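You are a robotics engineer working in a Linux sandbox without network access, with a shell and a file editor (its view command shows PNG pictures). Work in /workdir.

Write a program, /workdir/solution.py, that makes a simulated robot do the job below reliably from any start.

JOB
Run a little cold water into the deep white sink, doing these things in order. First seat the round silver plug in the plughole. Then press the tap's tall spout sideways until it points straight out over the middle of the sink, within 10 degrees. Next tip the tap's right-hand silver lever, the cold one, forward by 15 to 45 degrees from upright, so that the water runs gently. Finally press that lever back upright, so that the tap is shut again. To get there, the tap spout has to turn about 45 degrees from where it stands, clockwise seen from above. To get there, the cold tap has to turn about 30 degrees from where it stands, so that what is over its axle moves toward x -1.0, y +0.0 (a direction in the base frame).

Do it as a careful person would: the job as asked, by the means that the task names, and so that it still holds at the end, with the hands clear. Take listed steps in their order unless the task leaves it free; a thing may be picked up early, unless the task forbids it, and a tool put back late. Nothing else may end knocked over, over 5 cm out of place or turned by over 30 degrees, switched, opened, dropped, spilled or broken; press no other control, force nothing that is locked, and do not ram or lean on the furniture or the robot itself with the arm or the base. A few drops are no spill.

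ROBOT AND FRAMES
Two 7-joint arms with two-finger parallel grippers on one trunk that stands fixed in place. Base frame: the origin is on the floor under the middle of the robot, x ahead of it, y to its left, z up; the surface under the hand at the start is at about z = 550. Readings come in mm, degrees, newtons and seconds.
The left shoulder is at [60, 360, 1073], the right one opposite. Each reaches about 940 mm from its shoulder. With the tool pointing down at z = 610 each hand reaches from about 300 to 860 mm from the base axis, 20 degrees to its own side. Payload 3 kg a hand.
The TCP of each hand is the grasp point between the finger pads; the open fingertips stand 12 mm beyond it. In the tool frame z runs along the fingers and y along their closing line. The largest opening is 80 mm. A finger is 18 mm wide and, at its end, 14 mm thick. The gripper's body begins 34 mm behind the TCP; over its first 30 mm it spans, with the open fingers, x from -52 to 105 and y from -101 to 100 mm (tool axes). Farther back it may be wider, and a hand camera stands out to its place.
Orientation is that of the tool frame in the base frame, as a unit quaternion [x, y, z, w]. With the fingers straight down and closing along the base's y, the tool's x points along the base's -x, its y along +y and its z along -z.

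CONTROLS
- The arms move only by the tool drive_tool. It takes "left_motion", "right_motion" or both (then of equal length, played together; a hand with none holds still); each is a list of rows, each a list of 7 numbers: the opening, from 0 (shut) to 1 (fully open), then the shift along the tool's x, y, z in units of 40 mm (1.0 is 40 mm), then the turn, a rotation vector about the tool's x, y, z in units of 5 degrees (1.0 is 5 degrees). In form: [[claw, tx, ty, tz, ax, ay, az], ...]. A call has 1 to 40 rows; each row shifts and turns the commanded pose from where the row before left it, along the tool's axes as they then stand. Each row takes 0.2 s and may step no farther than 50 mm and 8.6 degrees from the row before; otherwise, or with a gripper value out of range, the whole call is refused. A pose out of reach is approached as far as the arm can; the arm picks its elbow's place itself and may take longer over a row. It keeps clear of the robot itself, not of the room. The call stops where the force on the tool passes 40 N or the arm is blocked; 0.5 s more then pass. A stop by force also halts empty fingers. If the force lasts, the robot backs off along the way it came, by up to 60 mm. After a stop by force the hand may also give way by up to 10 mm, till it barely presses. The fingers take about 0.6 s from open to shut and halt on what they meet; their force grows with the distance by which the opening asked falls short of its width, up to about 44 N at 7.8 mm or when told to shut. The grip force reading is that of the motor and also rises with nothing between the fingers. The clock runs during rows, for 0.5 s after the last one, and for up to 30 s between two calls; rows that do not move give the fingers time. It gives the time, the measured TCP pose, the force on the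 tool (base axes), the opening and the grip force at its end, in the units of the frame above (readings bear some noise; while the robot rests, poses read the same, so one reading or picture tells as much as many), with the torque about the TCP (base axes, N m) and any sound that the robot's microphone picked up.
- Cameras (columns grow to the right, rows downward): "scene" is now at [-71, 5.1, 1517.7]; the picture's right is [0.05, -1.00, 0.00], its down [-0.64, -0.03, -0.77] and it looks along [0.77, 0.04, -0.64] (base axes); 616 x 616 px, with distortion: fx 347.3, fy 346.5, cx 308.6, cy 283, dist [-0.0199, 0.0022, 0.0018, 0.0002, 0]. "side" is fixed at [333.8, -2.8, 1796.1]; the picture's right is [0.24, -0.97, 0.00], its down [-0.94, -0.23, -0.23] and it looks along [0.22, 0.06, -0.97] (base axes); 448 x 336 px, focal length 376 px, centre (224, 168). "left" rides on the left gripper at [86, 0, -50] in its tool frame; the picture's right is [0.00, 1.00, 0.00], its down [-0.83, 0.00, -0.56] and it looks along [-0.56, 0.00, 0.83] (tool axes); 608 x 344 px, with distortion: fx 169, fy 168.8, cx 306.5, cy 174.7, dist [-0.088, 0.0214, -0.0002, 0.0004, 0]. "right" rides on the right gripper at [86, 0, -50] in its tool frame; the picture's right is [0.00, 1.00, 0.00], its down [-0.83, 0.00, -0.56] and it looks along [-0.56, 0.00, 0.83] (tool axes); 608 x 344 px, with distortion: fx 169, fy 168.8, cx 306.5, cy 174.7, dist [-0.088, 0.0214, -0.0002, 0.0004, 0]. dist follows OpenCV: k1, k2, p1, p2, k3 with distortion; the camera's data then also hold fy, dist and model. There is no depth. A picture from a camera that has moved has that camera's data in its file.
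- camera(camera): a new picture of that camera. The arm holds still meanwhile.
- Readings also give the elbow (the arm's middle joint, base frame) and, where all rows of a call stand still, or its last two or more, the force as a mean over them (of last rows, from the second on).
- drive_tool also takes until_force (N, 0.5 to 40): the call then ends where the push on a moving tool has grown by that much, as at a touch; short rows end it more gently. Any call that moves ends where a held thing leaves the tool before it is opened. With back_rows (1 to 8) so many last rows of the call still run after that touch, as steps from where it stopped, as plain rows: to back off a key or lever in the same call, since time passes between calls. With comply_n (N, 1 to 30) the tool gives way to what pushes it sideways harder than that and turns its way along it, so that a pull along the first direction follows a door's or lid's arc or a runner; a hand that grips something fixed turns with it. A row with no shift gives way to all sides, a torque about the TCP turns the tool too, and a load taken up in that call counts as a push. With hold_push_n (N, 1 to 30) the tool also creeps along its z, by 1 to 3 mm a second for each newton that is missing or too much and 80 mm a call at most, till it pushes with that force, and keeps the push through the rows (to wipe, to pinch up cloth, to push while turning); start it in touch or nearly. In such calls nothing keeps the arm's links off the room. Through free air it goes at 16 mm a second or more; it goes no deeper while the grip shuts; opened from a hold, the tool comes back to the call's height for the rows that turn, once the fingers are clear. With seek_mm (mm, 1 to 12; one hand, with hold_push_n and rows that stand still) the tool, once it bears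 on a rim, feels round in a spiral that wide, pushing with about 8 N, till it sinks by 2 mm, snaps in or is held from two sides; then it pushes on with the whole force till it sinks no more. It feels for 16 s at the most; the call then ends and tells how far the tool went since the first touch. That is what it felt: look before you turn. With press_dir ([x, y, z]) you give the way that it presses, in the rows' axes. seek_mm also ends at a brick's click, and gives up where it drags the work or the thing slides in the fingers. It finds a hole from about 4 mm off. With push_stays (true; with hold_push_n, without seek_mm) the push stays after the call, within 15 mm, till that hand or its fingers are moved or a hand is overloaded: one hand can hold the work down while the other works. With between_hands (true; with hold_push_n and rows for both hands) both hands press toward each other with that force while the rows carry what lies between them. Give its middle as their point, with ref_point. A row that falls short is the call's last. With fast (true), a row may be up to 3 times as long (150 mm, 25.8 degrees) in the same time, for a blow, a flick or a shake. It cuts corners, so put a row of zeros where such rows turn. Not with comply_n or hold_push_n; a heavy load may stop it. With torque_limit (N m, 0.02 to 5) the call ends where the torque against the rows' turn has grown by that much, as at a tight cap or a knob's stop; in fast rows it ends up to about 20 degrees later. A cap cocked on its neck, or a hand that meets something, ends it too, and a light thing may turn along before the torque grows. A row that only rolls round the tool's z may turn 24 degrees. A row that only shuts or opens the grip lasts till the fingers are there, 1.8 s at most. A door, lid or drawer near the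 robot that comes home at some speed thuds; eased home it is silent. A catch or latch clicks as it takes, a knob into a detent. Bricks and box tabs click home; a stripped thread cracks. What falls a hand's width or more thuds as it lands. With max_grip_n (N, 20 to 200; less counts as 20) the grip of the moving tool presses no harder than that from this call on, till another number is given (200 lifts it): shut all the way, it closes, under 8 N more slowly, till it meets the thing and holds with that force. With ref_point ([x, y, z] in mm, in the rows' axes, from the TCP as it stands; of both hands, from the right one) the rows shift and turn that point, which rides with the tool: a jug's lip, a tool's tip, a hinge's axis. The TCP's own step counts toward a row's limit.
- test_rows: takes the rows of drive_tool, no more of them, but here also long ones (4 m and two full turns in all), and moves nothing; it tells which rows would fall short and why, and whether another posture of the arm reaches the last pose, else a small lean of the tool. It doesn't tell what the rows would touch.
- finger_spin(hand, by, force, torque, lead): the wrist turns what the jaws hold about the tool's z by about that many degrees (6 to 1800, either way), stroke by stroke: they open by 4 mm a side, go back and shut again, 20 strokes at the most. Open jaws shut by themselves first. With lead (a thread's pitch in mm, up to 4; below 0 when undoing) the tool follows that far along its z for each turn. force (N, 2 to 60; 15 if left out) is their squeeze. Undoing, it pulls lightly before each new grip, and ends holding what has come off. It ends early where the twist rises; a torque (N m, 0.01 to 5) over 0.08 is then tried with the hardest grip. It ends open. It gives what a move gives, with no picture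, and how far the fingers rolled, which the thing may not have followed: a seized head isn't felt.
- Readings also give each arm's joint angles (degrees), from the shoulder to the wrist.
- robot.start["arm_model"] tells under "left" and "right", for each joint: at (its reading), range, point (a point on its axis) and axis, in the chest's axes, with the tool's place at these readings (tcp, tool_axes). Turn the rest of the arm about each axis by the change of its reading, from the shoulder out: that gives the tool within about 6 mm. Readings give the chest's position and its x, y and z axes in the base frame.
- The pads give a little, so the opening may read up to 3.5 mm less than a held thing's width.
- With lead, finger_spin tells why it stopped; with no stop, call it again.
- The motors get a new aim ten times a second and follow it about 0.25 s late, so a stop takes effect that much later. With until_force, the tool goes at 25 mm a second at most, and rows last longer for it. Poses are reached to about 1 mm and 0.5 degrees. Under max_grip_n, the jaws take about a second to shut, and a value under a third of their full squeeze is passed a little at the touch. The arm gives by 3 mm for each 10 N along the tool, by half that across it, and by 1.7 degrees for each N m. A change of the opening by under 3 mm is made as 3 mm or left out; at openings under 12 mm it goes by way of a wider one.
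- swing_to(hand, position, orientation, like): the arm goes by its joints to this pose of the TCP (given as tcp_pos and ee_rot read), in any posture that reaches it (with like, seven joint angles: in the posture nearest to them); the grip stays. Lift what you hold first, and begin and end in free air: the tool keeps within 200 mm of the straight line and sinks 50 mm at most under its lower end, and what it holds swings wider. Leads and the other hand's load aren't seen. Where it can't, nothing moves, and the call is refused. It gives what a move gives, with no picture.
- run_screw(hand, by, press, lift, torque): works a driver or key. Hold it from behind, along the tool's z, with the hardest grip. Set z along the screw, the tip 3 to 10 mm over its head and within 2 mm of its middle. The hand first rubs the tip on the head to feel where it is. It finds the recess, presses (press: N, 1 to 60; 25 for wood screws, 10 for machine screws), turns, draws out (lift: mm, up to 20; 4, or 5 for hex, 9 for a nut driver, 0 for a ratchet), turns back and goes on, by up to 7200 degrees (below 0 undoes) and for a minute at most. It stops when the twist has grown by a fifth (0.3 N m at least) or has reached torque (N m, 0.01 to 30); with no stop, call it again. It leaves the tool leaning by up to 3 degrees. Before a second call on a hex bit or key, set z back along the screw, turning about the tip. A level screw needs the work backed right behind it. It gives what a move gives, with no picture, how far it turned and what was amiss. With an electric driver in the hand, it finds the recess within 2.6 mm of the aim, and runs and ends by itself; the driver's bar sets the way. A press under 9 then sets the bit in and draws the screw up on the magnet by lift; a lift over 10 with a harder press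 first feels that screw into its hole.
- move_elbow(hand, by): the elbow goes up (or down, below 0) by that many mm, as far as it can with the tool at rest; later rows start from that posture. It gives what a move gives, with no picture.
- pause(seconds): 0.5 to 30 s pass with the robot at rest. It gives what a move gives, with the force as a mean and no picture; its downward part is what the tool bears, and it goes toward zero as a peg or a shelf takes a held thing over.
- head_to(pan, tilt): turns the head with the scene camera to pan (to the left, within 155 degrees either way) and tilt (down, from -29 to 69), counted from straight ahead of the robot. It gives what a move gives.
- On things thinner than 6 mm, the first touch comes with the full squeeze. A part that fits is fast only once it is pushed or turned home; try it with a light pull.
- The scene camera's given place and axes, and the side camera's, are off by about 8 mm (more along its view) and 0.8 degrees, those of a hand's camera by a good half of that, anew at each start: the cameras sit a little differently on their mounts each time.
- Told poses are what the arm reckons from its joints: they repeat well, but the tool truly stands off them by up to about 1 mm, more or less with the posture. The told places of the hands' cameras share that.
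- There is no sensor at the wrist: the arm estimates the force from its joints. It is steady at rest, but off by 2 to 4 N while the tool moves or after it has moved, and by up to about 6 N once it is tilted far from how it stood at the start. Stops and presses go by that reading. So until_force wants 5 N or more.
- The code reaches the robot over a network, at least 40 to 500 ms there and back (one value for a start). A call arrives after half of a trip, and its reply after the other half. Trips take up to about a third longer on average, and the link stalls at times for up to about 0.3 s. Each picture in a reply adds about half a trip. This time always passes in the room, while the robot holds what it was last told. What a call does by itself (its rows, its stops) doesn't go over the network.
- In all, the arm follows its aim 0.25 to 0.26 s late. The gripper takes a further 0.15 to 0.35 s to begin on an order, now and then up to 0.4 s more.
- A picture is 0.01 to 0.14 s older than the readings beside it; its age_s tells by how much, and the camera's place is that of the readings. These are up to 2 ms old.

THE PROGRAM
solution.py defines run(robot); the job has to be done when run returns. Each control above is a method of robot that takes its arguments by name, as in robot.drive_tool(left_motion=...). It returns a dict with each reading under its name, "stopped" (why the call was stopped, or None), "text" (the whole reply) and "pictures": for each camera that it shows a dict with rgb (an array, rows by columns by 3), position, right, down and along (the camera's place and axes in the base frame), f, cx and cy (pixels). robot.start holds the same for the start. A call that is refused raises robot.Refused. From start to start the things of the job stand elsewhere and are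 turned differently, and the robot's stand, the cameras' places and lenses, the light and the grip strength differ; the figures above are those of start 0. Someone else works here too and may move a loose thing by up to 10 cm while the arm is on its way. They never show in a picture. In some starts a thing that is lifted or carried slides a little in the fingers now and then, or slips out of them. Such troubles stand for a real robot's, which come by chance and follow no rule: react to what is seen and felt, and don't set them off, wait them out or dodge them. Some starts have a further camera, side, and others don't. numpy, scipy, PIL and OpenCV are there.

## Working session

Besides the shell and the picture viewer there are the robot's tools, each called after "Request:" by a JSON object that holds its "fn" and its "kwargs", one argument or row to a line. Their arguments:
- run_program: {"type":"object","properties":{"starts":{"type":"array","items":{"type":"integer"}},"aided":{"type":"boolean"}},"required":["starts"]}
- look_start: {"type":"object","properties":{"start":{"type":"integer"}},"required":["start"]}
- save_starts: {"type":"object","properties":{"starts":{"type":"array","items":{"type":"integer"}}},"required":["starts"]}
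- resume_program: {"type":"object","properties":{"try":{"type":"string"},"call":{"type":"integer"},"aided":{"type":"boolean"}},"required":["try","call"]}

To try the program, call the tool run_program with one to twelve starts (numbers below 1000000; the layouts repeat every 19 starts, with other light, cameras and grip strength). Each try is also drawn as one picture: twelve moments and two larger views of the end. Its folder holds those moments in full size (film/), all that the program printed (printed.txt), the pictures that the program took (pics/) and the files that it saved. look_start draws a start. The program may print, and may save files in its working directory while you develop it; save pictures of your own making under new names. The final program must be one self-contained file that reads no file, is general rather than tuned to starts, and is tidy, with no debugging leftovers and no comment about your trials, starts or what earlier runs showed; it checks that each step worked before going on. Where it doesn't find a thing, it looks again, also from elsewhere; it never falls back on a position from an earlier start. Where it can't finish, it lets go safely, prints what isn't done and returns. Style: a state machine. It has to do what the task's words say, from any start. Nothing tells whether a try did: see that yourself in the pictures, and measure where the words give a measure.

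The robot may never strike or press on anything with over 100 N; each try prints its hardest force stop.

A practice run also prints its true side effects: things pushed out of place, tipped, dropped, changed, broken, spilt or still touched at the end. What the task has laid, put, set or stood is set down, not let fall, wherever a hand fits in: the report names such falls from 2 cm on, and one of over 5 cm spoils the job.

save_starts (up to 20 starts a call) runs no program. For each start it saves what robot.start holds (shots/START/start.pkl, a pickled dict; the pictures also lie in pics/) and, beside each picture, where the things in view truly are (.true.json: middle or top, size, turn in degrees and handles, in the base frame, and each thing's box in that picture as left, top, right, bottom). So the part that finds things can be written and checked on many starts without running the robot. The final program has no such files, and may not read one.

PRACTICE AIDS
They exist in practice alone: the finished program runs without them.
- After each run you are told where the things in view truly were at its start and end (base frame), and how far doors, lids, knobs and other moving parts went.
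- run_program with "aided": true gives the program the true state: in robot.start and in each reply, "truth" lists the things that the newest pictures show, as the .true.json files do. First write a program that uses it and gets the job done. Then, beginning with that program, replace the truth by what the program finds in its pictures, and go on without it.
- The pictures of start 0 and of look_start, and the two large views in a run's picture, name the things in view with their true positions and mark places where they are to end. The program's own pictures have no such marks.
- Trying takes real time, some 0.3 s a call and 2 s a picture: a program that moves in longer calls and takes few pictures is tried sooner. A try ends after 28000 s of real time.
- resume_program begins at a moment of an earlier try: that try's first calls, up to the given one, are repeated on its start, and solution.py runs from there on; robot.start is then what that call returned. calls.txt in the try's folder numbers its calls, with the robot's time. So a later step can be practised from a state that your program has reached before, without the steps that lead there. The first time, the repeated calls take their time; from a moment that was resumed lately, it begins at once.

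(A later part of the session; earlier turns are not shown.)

View /workdir/my/scenes0.png

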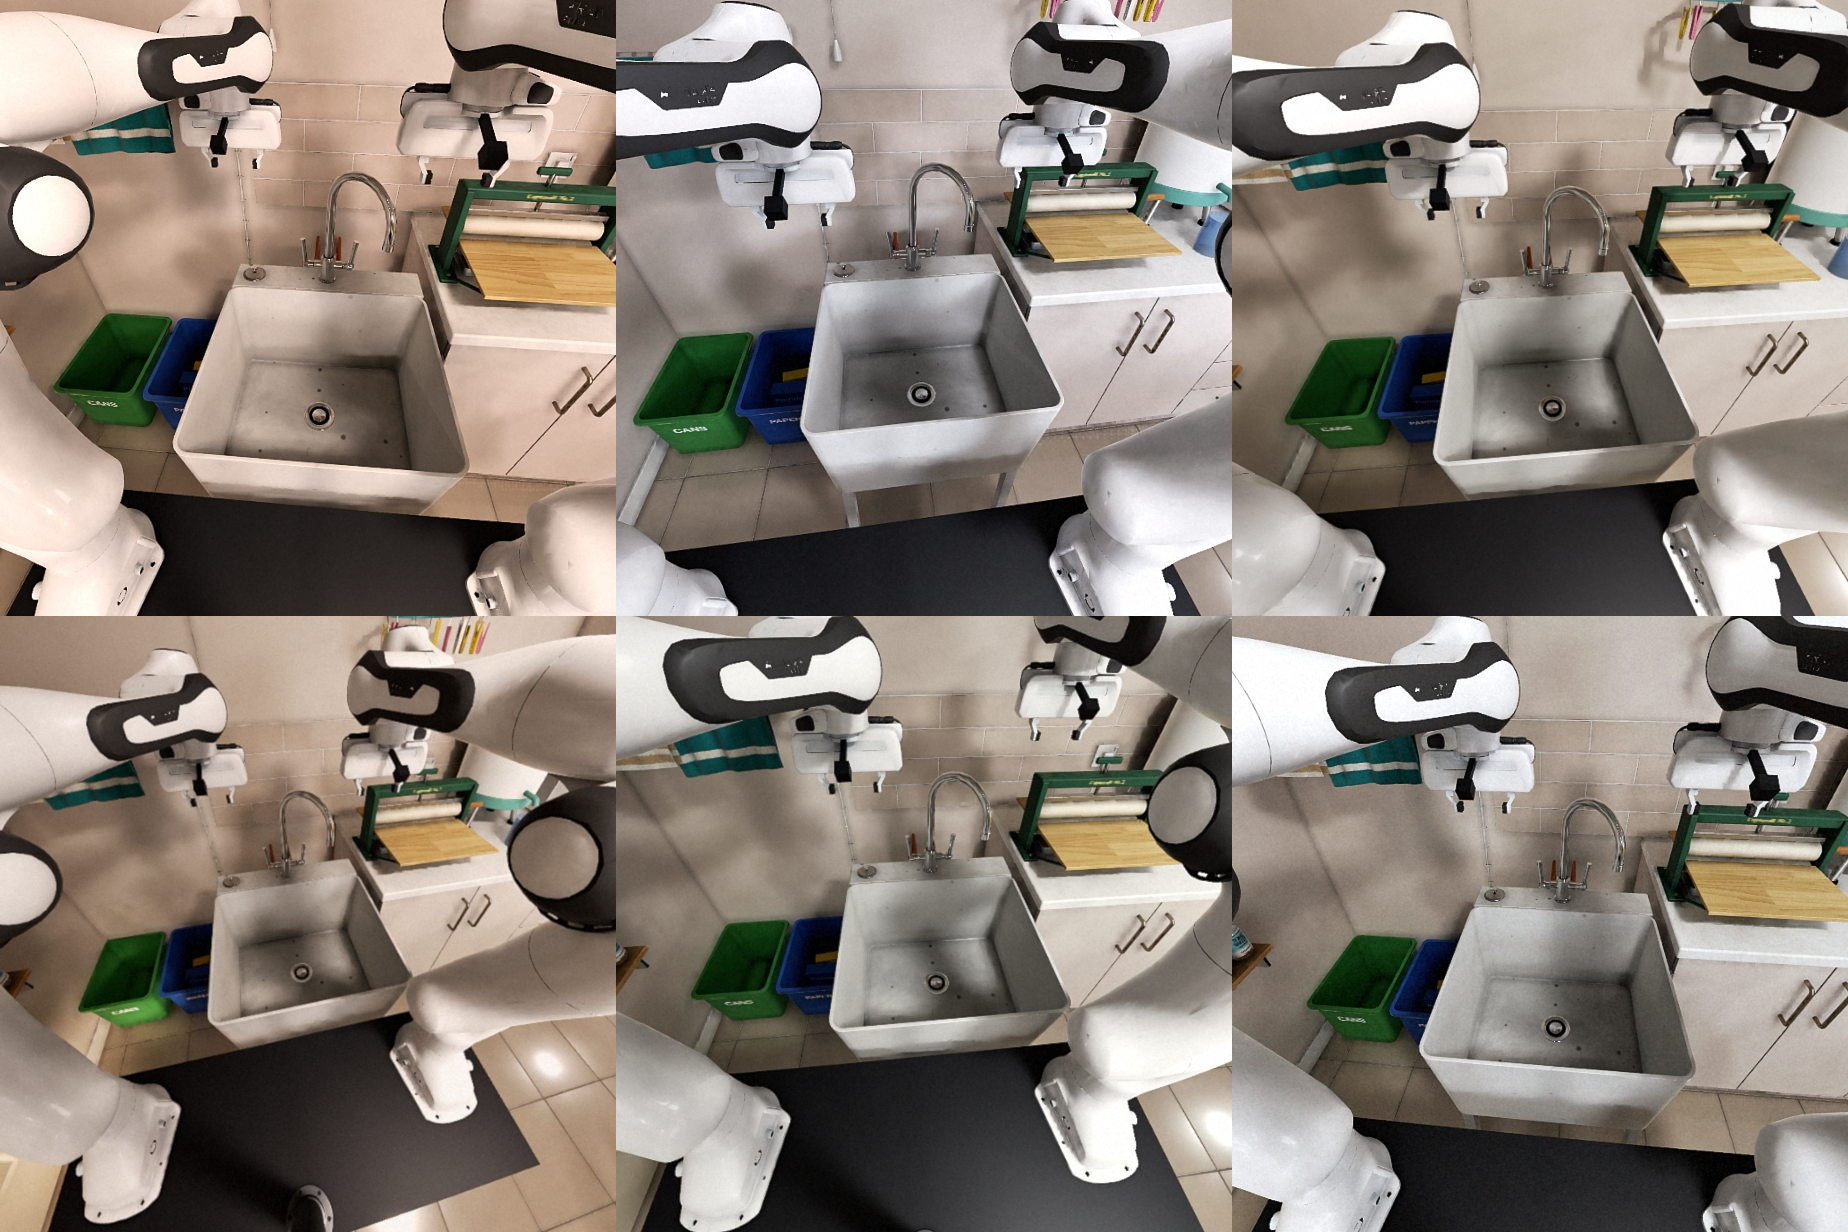

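View /workdir/my/scenes1.png

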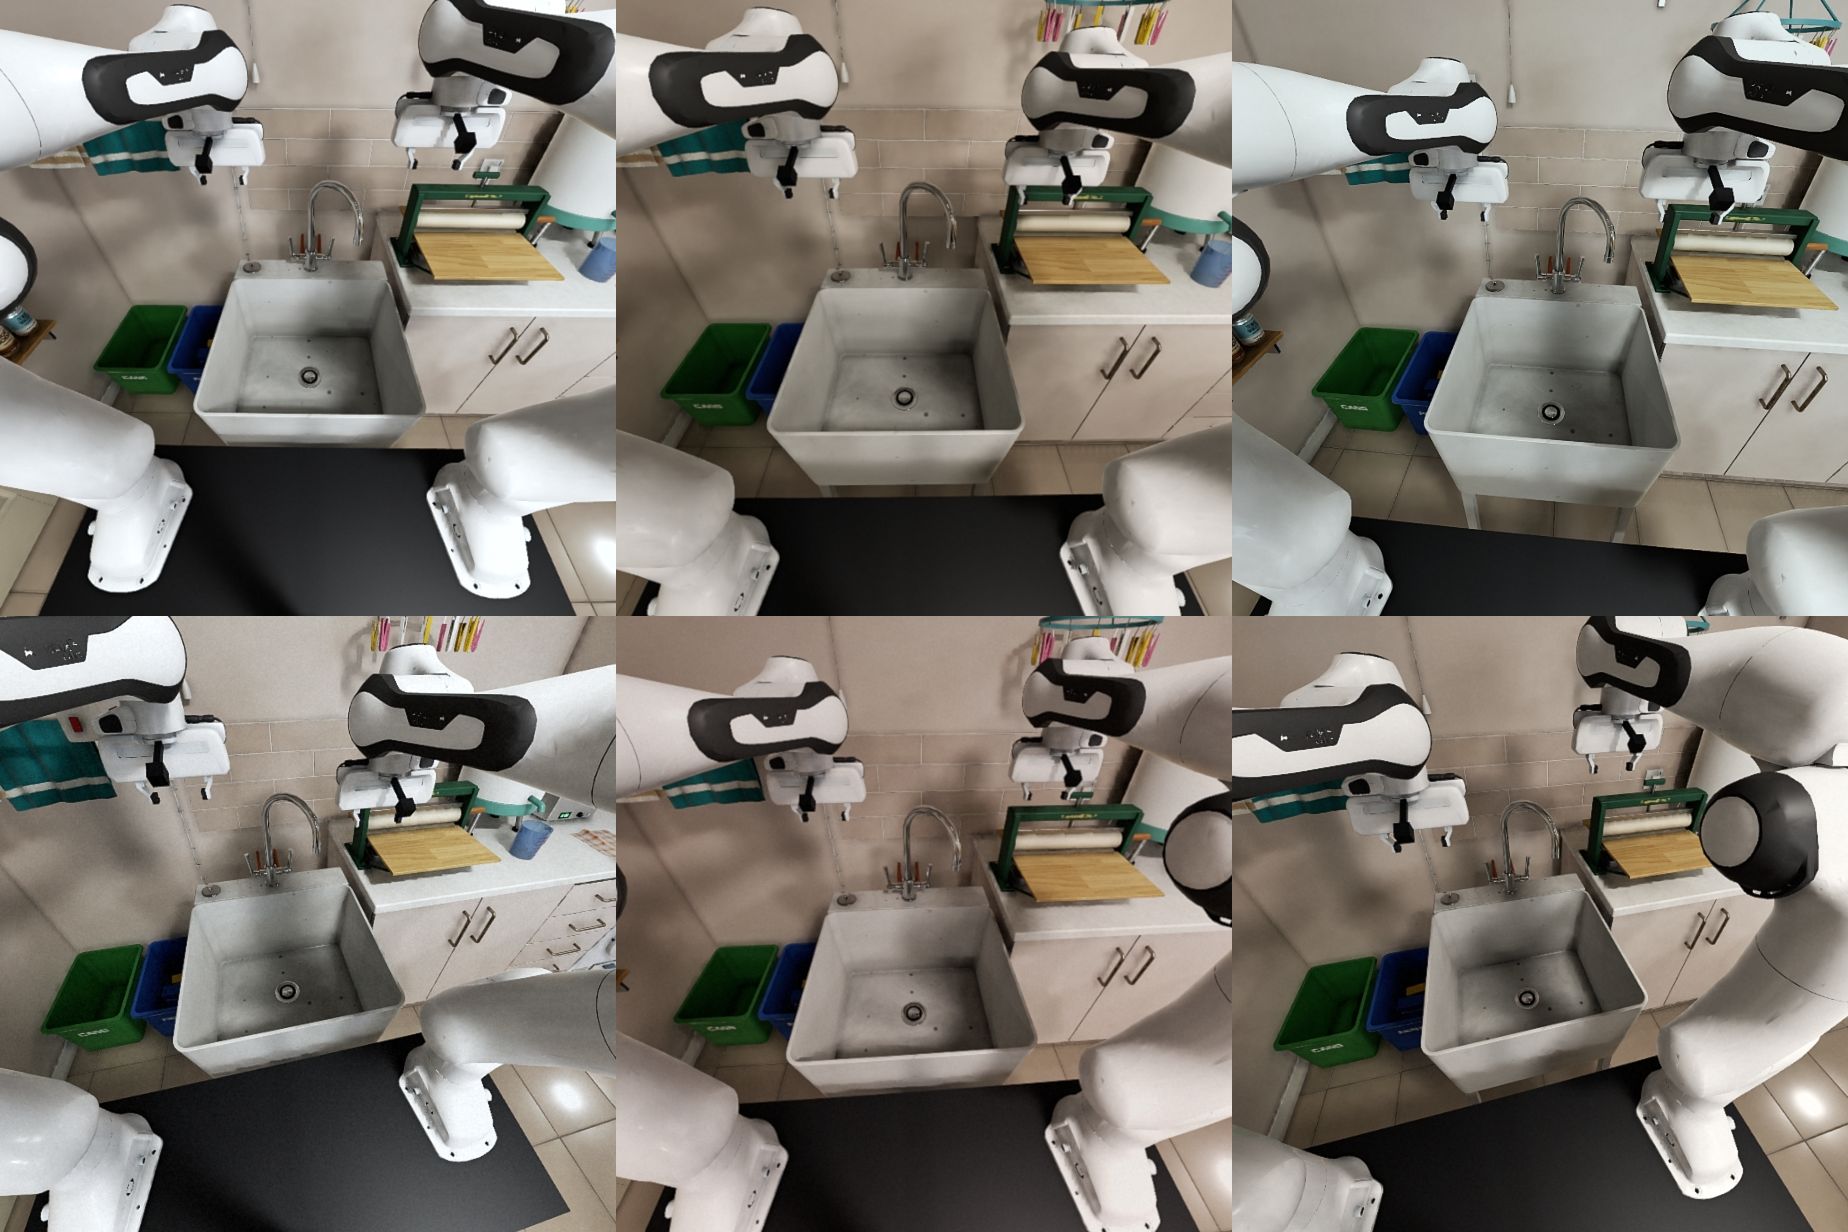

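```bash
cd /workdir; python3 -c "
from PIL import Image
a=Image.open('shots/0/pics/000_scene.png').crop((220,160,420,310)).resize((1000,750),Image.BICUBIC)
b=Image.open('shots/0/pics/000_left.png').crop((150,10,350,210)).resize((750,750),Image.BICUBIC)
c=Image.open('shots/0/pics/000_side.png').crop((150,30,350,250)).resize((682,750),Image.BICUBIC)
d=Image.open('shots/0/pics/000_scene.png').crop((280,380,360,450)).resize((857,750),Image.BICUBIC)
W=Image.new('RGB',(1750,1500)); W.paste(a,(0,0)); W.paste(b,(1000,0)); W.paste(c,(0,750)); W.paste(d,(700,750)); W.save('my/z.png')
"
python3 - <<'E'
import pickle
for i in range(19):
    s=pickle.load(open(f'/workdir/shots/{i}/start.pkl','rb'))
    for c,p in s['pictures'].items():
        if c in('scene','left','right'): print(i,c,p['rgb'].shape,p['f'],p.get('fy'),p['cx'],p['cy'],p.get('dist'),p.get('model'),p['position'])
E
```

```text
0 scene (616, 616, 3) 347.3 346.5 308.6 283.0 [-0.0199  0.0022  0.0018  0.0002  0.    ] radial [ -71.     5.1 1517.7]
0 right (344, 608, 3) 169.0 168.8 306.5 174.7 [-0.088   0.0214 -0.0002  0.0004  0.    ] radial [ 361.4 -185.4 1358. ]
0 left (344, 608, 3) 169.0 168.8 306.5 174.7 [-0.088   0.0214 -0.0002  0.0004  0.    ] radial [ 560.6  214.2 1289.6]
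1 scene (616, 616, 3) 346.3 345.5 308.6 283.0 [-0.0199  0.0022  0.0018  0.0002  0.    ] radial [ -70.1  -12.  1521. ]
1 right (344, 608, 3) 169.0 168.8 306.5 174.7 [-0.088   0.0214 -0.0002  0.0004  0.    ] radial [ 470.1 -334.3 1304.4]
1 left (344, 608, 3) 169.0 168.8 306.5 174.7 [-0.088   0.0214 -0.0002  0.0004  0.    ] radial [ 381.1  129.7 1287. ]
2 scene (616, 616, 3) 314.1 313.4 308.6 283.0 [-0.0199  0.0022  0.0018  0.0002  0.    ] radial [ -70.4   -7.4 1519.4]
2 right (344, 608, 3) 169.0 168.8 306.5 174.7 [-0.088   0.0214 -0.0002  0.0004  0.    ] radial [ 411.2 -397.2 1347.7]
2 left (344, 608, 3) 169.0 168.8 306.5 174.7 [-0.088   0.0214 -0.0002  0.0004  0.    ] radial [ 388.5  100.3 1307.7]
3 scene (616, 616, 3) 260.1 259.5 308.6 283.0 [-0.0199  0.0022  0.0018  0.0002  0.    ] radial [ -76.7  -18.1 1510.4]
3 right (344, 608, 3) 169.0 168.8 306.5 174.7 [-0.088   0.0214 -0.0002  0.0004  0.    ] radial [ 434.1 -328.1 1316.3]
3 left (344, 608, 3) 169.0 168.8 306.5 174.7 [-0.088   0.0214 -0.0002  0.0004  0.    ] radial [ 523.1   92.1 1292.2]
4 scene (616, 616, 3) 295.9 295.3 308.6 283.0 [-0.0199  0.0022  0.0018  0.0002  0.    ] radial [ -75.4   -8.1 1510.1]
4 right (344, 608, 3) 169.0 168.8 306.5 174.7 [-0.088   0.0214 -0.0002  0.0004  0.    ] radial [ 514.2 -357.  1375.3]
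4 left (344, 608, 3) 169.0 168.8 306.5 174.7 [-0.088   0.0214 -0.0002  0.0004  0.    ] radial [ 434.2   84.1 1306. ]
5 scene (616, 616, 3) 334.9 334.2 308.6 283.0 [-0.0199  0.0022  0.0018  0.0002  0.    ] radial [ -69.6    8.3 1521.3]
5 right (344, 608, 3) 169.0 168.8 306.5 174.7 [-0.088   0.0214 -0.0002  0.0004  0.    ] radial [ 395.8 -257.6 1354.3]
5 left (344, 608, 3) 169.0 168.8 306.5 174.7 [-0.088   0.0214 -0.0002  0.0004  0.    ] radial [ 459.2  163.3 1315.3]
6 scene (616, 616, 3) 279.8 279.2 308.6 283.0 [-0.0199  0.0022  0.0018  0.0002  0.    ] radial [-7.2500e+01  4.0000e-01  1.5145e+03]
6 right (344, 608, 3) 169.0 168.8 306.5 174.7 [-0.088   0.0214 -0.0002  0.0004  0.    ] radial [ 436.9 -257.9 1371.9]
6 left (344, 608, 3) 169.0 168.8 306.5 174.7 [-0.088   0.0214 -0.0002  0.0004  0.    ] radial [ 465.   204.  1322.7]
7 scene (616, 616, 3) 314.0 313.3 308.6 283.0 [-0.0199  0.0022  0.0018  0.0002  0.    ] radial [-6.9600e+01 -8.0000e-01  1.5204e+03]
7 right (344, 608, 3) 169.0 168.8 306.5 174.7 [-0.088   0.0214 -0.0002  0.0004  0.    ] radial [ 466.  -266.7 1297.3]
7 left (344, 608, 3) 169.0 168.8 306.5 174.7 [-0.088   0.0214 -0.0002  0.0004  0.    ] radial [ 458.4  224.6 1311.6]
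8 scene (616, 616, 3) 323.7 323.0 308.6 283.0 [-0.0199  0.0022  0.0018  0.0002  0.    ] radial [ -67.8    8.6 1525.7]
8 right (344, 608, 3) 169.0 168.8 306.5 174.7 [-0.088   0.0214 -0.0002  0.0004  0.    ] radial [ 408.5 -232.3 1340.3]
8 left (344, 608, 3) 169.0 168.8 306.5 174.7 [-0.088   0.0214 -0.0002  0.0004  0.    ] radial [ 496.6  215.7 1285.3]
9 scene (616, 616, 3) 280.1 279.5 308.6 283.0 [-0.0199  0.0022  0.0018  0.0002  0.    ] radial [ -74.8  -18.5 1513.7]
9 right (344, 608, 3) 169.0 168.8 306.5 174.7 [-0.088   0.0214 -0.0002  0.0004  0.    ] radial [ 356.1 -285.9 1284.5]
9 left (344, 608, 3) 169.0 168.8 306.5 174.7 [-0.088   0.0214 -0.0002  0.0004  0.    ] radial [ 385.9  113.  1359.4]
10 scene (616, 616, 3) 291.1 290.5 308.6 283.0 [-0.0199  0.0022  0.0018  0.0002  0.    ] radial [ -70.5   -5.5 1518.8]
10 right (344, 608, 3) 169.0 168.8 306.5 174.7 [-0.088   0.0214 -0.0002  0.0004  0.    ] radial [ 518.6 -343.3 1318.3]
10 left (344, 608, 3) 169.0 168.8 306.5 174.7 [-0.088   0.0214 -0.0002  0.0004  0.    ] radial [ 494.4  185.6 1290.1]
11 scene (616, 616, 3) 284.4 283.8 308.6 283.0 [-0.0199  0.0022  0.0018  0.0002  0.    ] radial [ -72.9  -21.  1518.6]
11 right (344, 608, 3) 169.0 168.8 306.5 174.7 [-0.088   0.0214 -0.0002  0.0004  0.    ] radial [ 506.7 -352.2 1380.4]
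11 left (344, 608, 3) 169.0 168.8 306.5 174.7 [-0.088   0.0214 -0.0002  0.0004  0.    ] radial [ 390.2   92.7 1296.8]
12 scene (616, 616, 3) 320.2 319.5 308.6 283.0 [-0.0199  0.0022  0.0018  0.0002  0.    ] radial [ -69.4   12.  1522.8]
12 right (344, 608, 3) 169.0 168.8 306.5 174.7 [-0.088   0.0214 -0.0002  0.0004  0.    ] radial [ 406.7 -234.5 1321.7]
12 left (344, 608, 3) 169.0 168.8 306.5 174.7 [-0.088   0.0214 -0.0002  0.0004  0.    ] radial [ 481.6  177.  1329.4]
13 scene (616, 616, 3) 259.3 258.8 308.6 283.0 [-0.0199  0.0022  0.0018  0.0002  0.    ] radial [ -77.8    7.4 1506.1]
13 right (344, 608, 3) 169.0 168.8 306.5 174.7 [-0.088   0.0214 -0.0002  0.0004  0.    ] radial [ 410.7 -229.5 1370.4]
13 left (344, 608, 3) 169.0 168.8 306.5 174.7 [-0.088   0.0214 -0.0002  0.0004  0.    ] radial [ 466.4  202.8 1280.2]
14 scene (616, 616, 3) 313.5 312.8 308.6 283.0 [-0.0199  0.0022  0.0018  0.0002  0.    ] radial [ -73.2    7.3 1513.8]
14 right (344, 608, 3) 169.0 168.8 306.5 174.7 [-0.088   0.0214 -0.0002  0.0004  0.    ] radial [ 429.1 -265.5 1329.3]
14 left (344, 608, 3) 169.0 168.8 306.5 174.7 [-0.088   0.0214 -0.0002  0.0004  0.    ] radial [ 382.2  126.6 1376.2]
15 scene (616, 616, 3) 312.5 311.8 308.6 283.0 [-0.0199  0.0022  0.0018  0.0002  0.    ] radial [ -74.     8.8 1512.6]
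15 right (344, 608, 3) 169.0 168.8 306.5 174.7 [-0.088   0.0214 -0.0002  0.0004  0.    ] radial [ 496.8 -189.6 1357.9]
15 left (344, 608, 3) 169.0 168.8 306.5 174.7 [-0.088   0.0214 -0.0002  0.0004  0.    ] radial [ 376.1  256.8 1371.9]
16 scene (616, 616, 3) 263.1 262.6 308.6 283.0 [-0.0199  0.0022  0.0018  0.0002  0.    ] radial [-7.3800e+01  2.0000e-01  1.5121e+03]
16 right (344, 608, 3) 169.0 168.8 306.5 174.7 [-0.088   0.0214 -0.0002  0.0004  0.    ] radial [ 493.9 -337.6 1382.5]
16 left (344, 608, 3) 169.0 168.8 306.5 174.7 [-0.088   0.0214 -0.0002  0.0004  0.    ] radial [ 372.4  159.  1374.1]
17 scene (616, 616, 3) 323.6 322.9 308.6 283.0 [-0.0199  0.0022  0.0018  0.0002  0.    ] radial [ -68.8    3.1 1522.4]
17 right (344, 608, 3) 169.0 168.8 306.5 174.7 [-0.088   0.0214 -0.0002  0.0004  0.    ] radial [ 379.2 -138.9 1379.2]
17 left (344, 608, 3) 169.0 168.8 306.5 174.7 [-0.088   0.0214 -0.0002  0.0004  0.    ] radial [ 457.2  189.2 1286.4]
18 scene (616, 616, 3) 311.3 310.6 308.6 283.0 [-0.0199  0.0022  0.0018  0.0002  0.    ] radial [ -74.6   11.2 1512. ]
18 right (344, 608, 3) 169.0 168.8 306.5 174.7 [-0.088   0.0214 -0.0002  0.0004  0.    ] radial [ 440.9 -237.4 1337.5]
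18 left (344, 608, 3) 169.0 168.8 306.5 174.7 [-0.088   0.0214 -0.0002  0.0004  0.    ] radial [ 364.9  245.4 1291.6]
```

View /workdir/my/z.png

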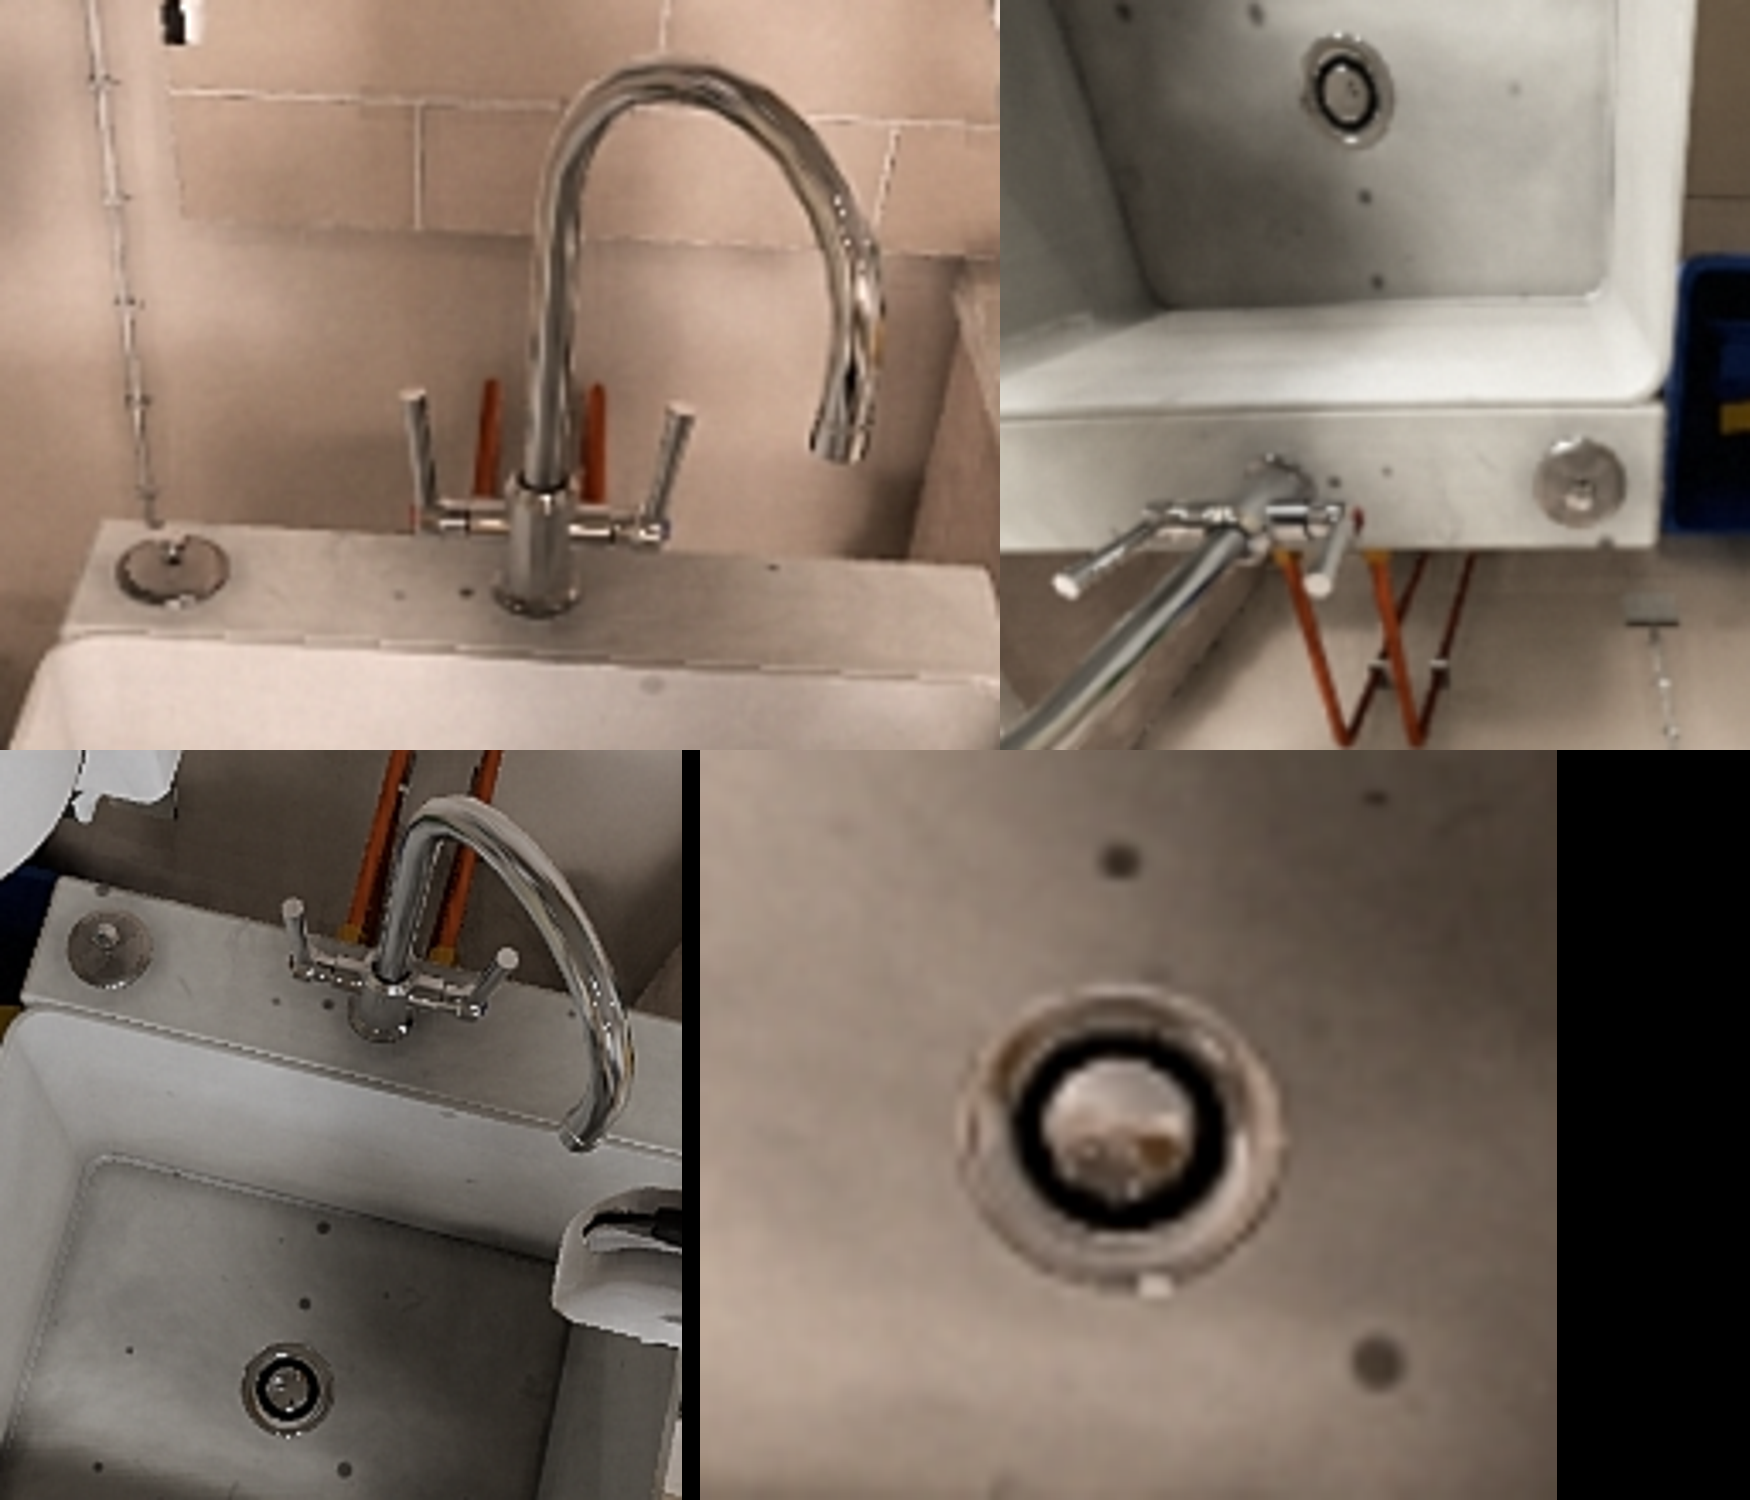

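```bash
cd /workdir; cat > lib_dev.py <<'E'
import numpy as np, pickle
from scipy.spatial.transform import Rotation as Rot
def unit(v):
    v=np.asarray(v,float); return v/np.linalg.norm(v)
def frame(z,yhint):
    z=unit(z); y=np.asarray(yhint,float); y=unit(y-z*(y@z)); return np.column_stack([np.cross(y,z),y,z])
DOWN=frame([0,0,-1],[0,1,0])
def Rz(d): return Rot.from_euler('z',d,degrees=True).as_matrix()
def Ry(d): return Rot.from_euler('y',d,degrees=True).as_matrix()
def Rx(d): return Rot.from_euler('x',d,degrees=True).as_matrix()
class Dev:
    def __init__(s,robot):
        s.r=robot; s.last=robot.start; s.claw={'left':1.,'right':1.}; s.n=0
    def pose(s,h):
        return np.array(s.last[h+'_tcp_pos'],float),Rot.from_quat(s.last[h+'_ee_rot']).as_matrix()
    def rows(s,h,way,step=35,turn=7):
        p,R=s.pose(h); out=[]
        for q,S in way:
            q=np.asarray(q,float); S=R if S is None else S
            rv=Rot.from_matrix(R.T@S).as_rotvec()
            n=max(1,int(np.ceil(max(np.linalg.norm(q-p)/step,np.degrees(np.linalg.norm(rv))/turn))))
            d=(q-p)/n; dR=Rot.from_rotvec(rv/n).as_matrix()
            for i in range(n):
                out.append([s.claw[h],*(R.T@d/40),*(np.degrees(rv/n)/5)]); R=R@dR
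            p=q
        return [[float(x) for x in r] for r in out]
    def go(s,h,*way,step=35,turn=7,**kw):
        rows=s.rows(h,way,step,turn)
        for i in range(0,len(rows),40):
            s.last=s.r.drive_tool(**{h+'_motion':rows[i:i+40]},**kw)
            if s.last['stopped']: break
        s.show(h,'go',way[-1][0]); return s.last
    def grip(s,h,c,**kw):
        s.claw[h]=c; s.last=s.r.drive_tool(**{h+'_motion':[[c,0,0,0,0,0,0]]*3},**kw); s.show(h,'grip',c)
    def show(s,h,*a):
        L=s.last
        print(h,*[np.round(x,1) if not isinstance(x,str) else x for x in a],'t',L['time_s'],'p',L[h+'_tcp_pos'],'F',L[h+'_wrist_force'],'op',L[h+'_opening'],L[h+'_grip_force'],'q',L[h+'_joint angles'],'el',L[h+'_elbow'],'stop',L['stopped'],'pics',list(L.get('pictures',{})))
    def snap(s,cam,tag=''):
        s.last=s.r.camera(camera=cam); s.n+=1
        pickle.dump(s.last,open(f'snap_{s.n:02d}_{cam}_{tag}.pkl','wb'))
        return s.last['pictures'][cam]
E
cat lib_dev.py > solution.py; cat >> solution.py <<'E'
def run(robot):
    d=Dev(robot)
    T={t['name']:t for t in robot.start['truth']} if isinstance(robot.start['truth'],list) else robot.start['truth']
    print(T.keys())
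    P=np.array(T['plug']['centre']); H=np.array(T['deep sink plug hole']['top'])
    d.go('left',(P+[-80,0,250],DOWN)); print(d.last['text'])
    d.snap('left','plug250'); print(d.last['text'])
    d.go('left',(P+[0,0,120],DOWN)); d.snap('left','plug120')
    d.go('left',(P+[0,0,50],DOWN)); d.snap('left','plug50'); d.snap('scene','plug50')
    d.go('left',(P+[-20,0,35],Ry(-25)@DOWN)); d.snap('left','plugtilt')
    d.go('left',(P+[-20,0,100],DOWN),(H+[40,60,430],DOWN)); d.snap('left','hole430')
    d.go('left',(H+[0,0,250],DOWN)); d.snap('left','hole250')
    d.go('left',(H+[0,0,120],DOWN)); d.snap('left','hole120')
    d.go('left',(H+[0,0,40],DOWN)); d.snap('left','hole40'); d.snap('scene','hole40'); d.snap('side','hole40')
    d.go('left',(H+[0,0,400],DOWN),(H+[0,200,560],DOWN))
    print(robot.test_rows(right_motion=[[1,0,0,20,0,0,0]]))
    for pan,tilt in[(0,5),(50,15),(-50,15)]:
        d.last=robot.head_to(pan=pan,tilt=tilt); print(list(d.last['pictures'])); d.snap('scene',f'head{pan}')
E
```

```text
(no output)
```

Request:
{"fn": "run_program", "kwargs": {
  "starts": [0],
  "aided": true
}}

```text
start 0: the program crashed; ended at 2 s after 2 calls; force stops 0; side effects: none; picture: runs/002_start0/film.png
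truly, at the start (base frame, mm): plug middle [734.0, 220.0, 873.0], turned -90.0 degrees; deep sink plug hole top [465.0, 0.0, 550.0], turned -90.0 degrees; tap spout middle [682.0, -55.0, 1130.0], turned to 45.0 degrees (shut 0.0, open 60.0); cold tap middle [737.0, -64.0, 931.0], turned to -0.0 degrees (shut 0.0, open 85.0); hot tap middle [737.0, 63.0, 931.0], turned to 0.0 degrees (shut 0.0, open 85.0); hand towel middle [830.0, 561.0, 1312.0], its own corners [[821.0, 696.0, 1179.0], [815.0, 418.0, 1195.0], [848.0, 433.0, 1184.0], [835.0, 701.0, 1201.0]], 7% lying open
truly, at the end (base frame, mm): plug middle [734.0, 220.0, 873.0], turned -90.0 degrees; deep sink plug hole top [465.0, 0.0, 550.0], turned -90.0 degrees; tap spout middle [682.0, -55.0, 1130.0], turned to 45.0 degrees (shut 0.0, open 60.0); cold tap middle [737.0, -64.0, 931.0], turned to -0.0 degrees (shut 0.0, open 85.0); hot tap middle [737.0, 63.0, 931.0], turned to 0.0 degrees (shut 0.0, open 85.0); heated airer switch middle [577.0, 330.0, 1416.0], turned to -10.0 degrees (shut -10.0, open 10.0); hand towel middle [830.0, 561.0, 1312.0], its own corners [[821.0, 696.0, 1179.0], [815.0, 418.0, 1195.0], [848.0, 433.0, 1184.0], [835.0, 701.0, 1201.0]], 7% lying open
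truly, parts that move: tap spout turns from 0 (shut) to 60 (open) degrees: 45 at the start, 45 to 45 on the way, 45 at the end; cold tap turns from 0 (shut) to 85 (open) degrees: -0 at the start, -0 to -0 on the way, -0 at the end; hot tap turns from 0 (shut) to 85 (open) degrees: 0 at the start, 0 to 0 on the way, 0 at the end; heated airer switch turns from -10 (shut) to 10 (open) degrees: -10 at the start, -10 to -10 on the way, -10 at the end
dict_keys(['plug', 'deep sink plug hole', 'tap spout', 'cold tap', 'hot tap', 'hand towel'])
left go [ 654.  220. 1123.] t 1.6 p [653.2, 220.4, 1123.3] F [-1.6, -2.9, 1.6] op 80.0 0.1 q [7.6, 9.2, 6.1, 99.1, -1.0, 71.9, 13.9] el [189.0, 333.9, 1372.0] stop None pics []
time_s: 1.6
left_tcp_pos: [653.2, 220.4, 1123.3]
left_ee_rot: [0.0, 1.0, 0.0, -0.001]
left_wrist_force: [-1.6, -2.9, 1.6]
left_ft_torque: [0.29, -0.32, -0.03]
left_opening: 80.0
left_grip_force: 0.1
left_joint angles: [7.6, 9.2, 6.1, 99.1, -1.0, 71.9, 13.9]
left_elbow: [189.0, 333.9, 1372.0]
right_tcp_pos: [447.7, -186.0, 1308.0]
right_ee_rot: [0.0, 1.0, 0.001, 0.0]
right_wrist_force: [0.1, -0.1, -0.2]
right_ft_torque: [0.02, -0.08, -0.02]
right_opening: 80.0
right_grip_force: 0.0
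right_joint angles: [13.5, -21.6, 8.1, 106.0, 3.0, 95.3, 21.3]
right_elbow: [17.9, -357.9, 1397.1]
left joints allow a turn about the tool's z of: [220.0, -100.0]
chest position: [-0.2, 0.0, 1073.0]
chest axes: [[1.0, 0.0, 0.0002], [0.0, 1.0, 0.0], [-0.0002, 0.0, 1.0]]
head pan, tilt: [3.1, 39.9]
taken
Traceback (most recent call last):
  File "solution.py", line 49, in run
    d.go('left',(P+[0,0,120],DOWN)); d.snap('left','plug120')
    ~~~~^^^^^^^^^^^^^^^^^^^^^^^^^^^
  File "solution.py", line 28, in go
    rows=s.rows(h,way,step,turn)
  File "solution.py", line 17, in rows
    p,R=s.pose(h); out=[]
        ~~~~~~^^^
  File "solution.py", line 15, in pose
    return np.array(s.last[h+'_tcp_pos'],float),Rot.from_quat(s.last[h+'_ee_rot']).as_matrix()
                    ~~~~~~^^^^^^^^^^^^^^
KeyError: 'left_tcp_pos'
```

```bash
cd /workdir; python3 - <<'E'
for f in ('lib_dev.py','solution.py'):
    s=open(f).read()
    s=s.replace("""        s.last=s.r.camera(camera=cam); s.n+=1
        pickle.dump(s.last,open(f'snap_{s.n:02d}_{cam}_{tag}.pkl','wb'))
        return s.last['pictures'][cam]""","""        rep=s.r.camera(camera=cam); s.n+=1
        pickle.dump({**s.last,**rep},open(f'snap_{s.n:02d}_{cam}_{tag}.pkl','wb'))
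        return rep['pictures'][cam]""")
    s=s.replace("; print(d.last['text'])","")
    open(f,'w').write(s)
E
grep -n "rep" solution.py
```

```text
39:        rep=s.r.camera(camera=cam); s.n+=1
40:        pickle.dump({**s.last,**rep},open(f'snap_{s.n:02d}_{cam}_{tag}.pkl','wb'))
41:        return rep['pictures'][cam]
```

Request:
{"fn": "run_program", "kwargs": {
  "starts": [0],
  "aided": true
}}

```text
start 0: the program ran to its end; ended at 37 s after 27 calls; force stops 0; side effects: none; picture: runs/003_start0/film.png
truly, at the start (base frame, mm): plug middle [734.0, 220.0, 873.0], turned -90.0 degrees; deep sink plug hole top [465.0, 0.0, 550.0], turned -90.0 degrees; tap spout middle [682.0, -55.0, 1130.0], turned to 45.0 degrees (shut 0.0, open 60.0); cold tap middle [737.0, -64.0, 931.0], turned to -0.0 degrees (shut 0.0, open 85.0); hot tap middle [737.0, 63.0, 931.0], turned to 0.0 degrees (shut 0.0, open 85.0); hand towel middle [830.0, 561.0, 1312.0], its own corners [[821.0, 696.0, 1179.0], [815.0, 418.0, 1195.0], [848.0, 433.0, 1184.0], [835.0, 701.0, 1201.0]], 7% lying open
truly, at the end (base frame, mm): plug middle [734.0, 220.0, 873.0], turned -90.0 degrees; deep sink plug hole top [465.0, 0.0, 550.0], turned -90.0 degrees; tap spout middle [682.0, -55.0, 1130.0], turned to 45.0 degrees (shut 0.0, open 60.0); cold tap middle [737.0, -64.0, 931.0], turned to -0.0 degrees (shut 0.0, open 85.0); hot tap middle [737.0, 63.0, 931.0], turned to 0.0 degrees (shut 0.0, open 85.0)
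truly, parts that move: tap spout turns from 0 (shut) to 60 (open) degrees: 45 at the start, 45 to 45 on the way, 45 at the end; cold tap turns from 0 (shut) to 85 (open) degrees: -0 at the start, -0 to -0 on the way, -0 at the end; hot tap turns from 0 (shut) to 85 (open) degrees: 0 at the start, 0 to 0 on the way, 0 at the end; heated airer switch turns from -10 (shut) to 10 (open) degrees: -10 at the start, -10 to -10 on the way, -10 at the end
 el [280.9, 322.9, 1309.9] stop None pics []
left go [734. 220. 923.] t 6.5 p [734.4, 220.4, 923.5] F [0.0, -0.4, 2.4] op 80.0 0.1 q [7.8, 33.4, 4.6, 93.2, -3.3, 53.4, 13.7] el [299.0, 321.1, 1292.0] stop None pics []
left go [714. 220. 908.] t 9.5 p [713.6, 219.6, 907.4] F [0.3, -0.2, -0.4] op 80.0 0.1 q [15.1, 25.7, -3.8, 118.0, -14.8, 12.6, 26.0] el [265.0, 310.2, 1322.1] stop None pics []
left go [505.  60. 980.] t 13.5 p [504.4, 61.3, 979.7] F [1.3, -0.6, 0.7] op 80.0 0.0 q [20.6, 4.5, 13.5, 127.6, -1.7, 48.0, 35.1] el [150.9, 304.8, 1382.2] stop None pics []
left go [465.   0. 800.] t 16.3 p [464.1, -1.3, 799.5] F [0.1, -0.4, 0.8] op 80.0 0.0 q [29.4, 27.2, 11.2, 127.8, -12.0, 26.0, 50.1] el [240.8, 240.0, 1317.1] stop None pics []
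left go [465.   0. 670.] t 18.8 p [465.5, -0.5, 671.6] F [-0.1, -0.7, 0.9] op 80.0 0.1 q [33.8, 46.5, 5.6, 120.0, -15.3, 14.4, 52.8] el [293.0, 194.0, 1231.1] stop None pics []
left go [465.   0. 590.] t 21.0 p [464.6, 0.6, 589.6] F [-1.0, 0.1, 2.1] op 80.0 0.0 q [36.4, 59.5, 2.9, 111.6, -15.6, 9.4, 53.0] el [310.0, 170.0, 1163.1] stop None pics []
left go [ 465.  200. 1110.] t 27.7 p [462.9, 202.0, 1109.9] F [-1.2, -2.2, -0.9] op 80.0 0.1 q [16.3, -21.9, 4.6, 135.8, 2.0, 65.7, 20.0] el [18.0, 364.9, 1397.0] stop None pics []
{'stopped': None, 'text': 'every row is in reach', 'every row is in reach': '', 'truth': [{'name': 'plug', 'centre': [734.0, 220.0, 873.0], 'size': [68.0, 68.0, 27.0], 'yaw': -90.0, 'tilt': 0, 'foot_top_z': [860.0, 887.0], 'handles': [[734.0, 220.0, 882.0]]}, {'name': 'deep sink plug hole', 'top': [465.0, 0.0, 550.0], 'size': [24.0, 24.0], 'yaw': -90.0}, {'name': 'tap spout', 'centre': [682.0, -55.0, 1130.0], 'handles': [[603.0, -135.0, 1093.0]], 'moves': 'turns', 'axis': [0.0, 0.0, 1.0], 'pivot': [737.0, 0.0, 950.0], 'now': 45.0, 'shut_open': [0.0, 60.0]}, {'name': 'cold tap', 'centre': [737.0, -64.0, 931.0], 'handles': [[737.0, -72.0, 975.0]], 'moves': 'turns', 'axis': [0.0, -1.0, 0.0], 'pivot': [737.0, -41.0, 910.0], 'now': -0.0, 'shut_open': [0.0, 85.0]}, {'name': 'heated airer switch', 'centre': [577.0, 330.0, 1416.0], 'handles': [[573.0, 330.0, 1416.0]], 'moves': 'turns', 'axis': [0.0, -1.0, 0.0], 'pivot': [580.0, 330.0, 1415.0], 'now': -10.0, 'shut_open': [-10.0, 10.0]}, {'name': 'hot tap', 'centre': [737.0, 63.0, 931.0], 'handles': [[737.0, 72.0, 975.0]], 'moves': 'turns', 'axis': [0.0, -1.0, 0.0], 'pivot': [737.0, 41.0, 910.0], 'now': 0.0, 'shut_open': [0.0, 85.0]}], 'pictures': {}}
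[]
[]
[]
```

```bash
cd /workdir; ls runs/003_start0 runs/003_start0/pics; ls *.pkl; cat runs/003_start0/calls.txt | cut -c1-150 | head -30
cat > mont.py <<'E'
import sys
from PIL import Image, ImageDraw
def mont(files,out,cols=2,scale=1.5):
    ims=[Image.open(f).convert('RGB') if isinstance(f,str) else Image.fromarray(f) for f in files]
    w=int(max(i.width for i in ims)*scale); h=int(max(i.height for i in ims)*scale)
    W=Image.new('RGB',(w*cols,h*((len(ims)+cols-1)//cols)))
    for k,i in enumerate(ims):
        i=i.resize((int(i.width*scale),int(i.height*scale)),Image.BICUBIC)
        if isinstance(files[k],str): ImageDraw.Draw(i).text((3,3),files[k][-40:],fill=(255,255,0))
        W.paste(i,(w*(k%cols),h*(k//cols)))
    W.save(out)
if __name__=='__main__':
    mont(sys.argv[4:],sys.argv[1],int(sys.argv[2]),float(sys.argv[3]))
E
python3 mont.py my/a.png 2 1.5 $(ls runs/003_start0/pics/*left.png | grep -v 000_); python3 mont.py my/b.png 3 1 $(ls runs/003_start0/pics/*s*e.png | grep -v 000_)
```

```text
runs/003_start0:
calls.txt
film
film.png
pics
printed.txt
snap_01_left_plug250.pkl
snap_02_left_plug120.pkl
snap_03_left_plug50.pkl
snap_04_scene_plug50.pkl
snap_05_left_plugtilt.pkl
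snap_06_left_hole430.pkl
snap_07_left_hole250.pkl
snap_08_left_hole120.pkl
snap_09_left_hole40.pkl
snap_10_scene_hole40.pkl
snap_11_side_hole40.pkl
snap_12_scene_head0.pkl
snap_13_scene_head50.pkl
snap_14_scene_head-50.pkl
solution.py

runs/003_start0/pics:
000_left.json
000_left.png
000_right.json
000_right.png
000_scene.json
000_scene.png
000_side.json
000_side.png
002_left.json
002_left.png
004_left.json
004_left.png
007_left.json
007_left.png
008_scene.json
008_scene.png
010_left.json
010_left.png
013_left.json
013_left.png
015_left.json
015_left.png
018_left.json
018_left.png
020_left.json
020_left.png
021_scene.json
021_scene.png
022_side.json
022_side.png
027_scene.json
027_scene.png
029_scene.json
029_scene.png
031_scene.json
031_scene.png
1 1.6 s drive_tool
2 2.0 s camera
3 4.2 s drive_tool
4 4.7 s camera
5 6.5 s drive_tool
6 6.9 s camera
7 7.5 s camera
8 9.5 s drive_tool
9 9.9 s camera
10 13.5 s drive_tool
11 13.9 s camera
12 16.3 s drive_tool
13 16.8 s camera
14 18.8 s drive_tool
15 19.2 s camera
16 21.0 s drive_tool
17 21.4 s camera
18 22.1 s camera
19 22.8 s camera
20 27.7 s drive_tool
21 28.2 s test_rows
22 30.1 s head_to
23 30.6 s camera
24 33.0 s head_to
25 33.4 s camera
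26 36.1 s head_to
27 36.6 s camerals: cannot access '*.pkl': No such file or directory
```

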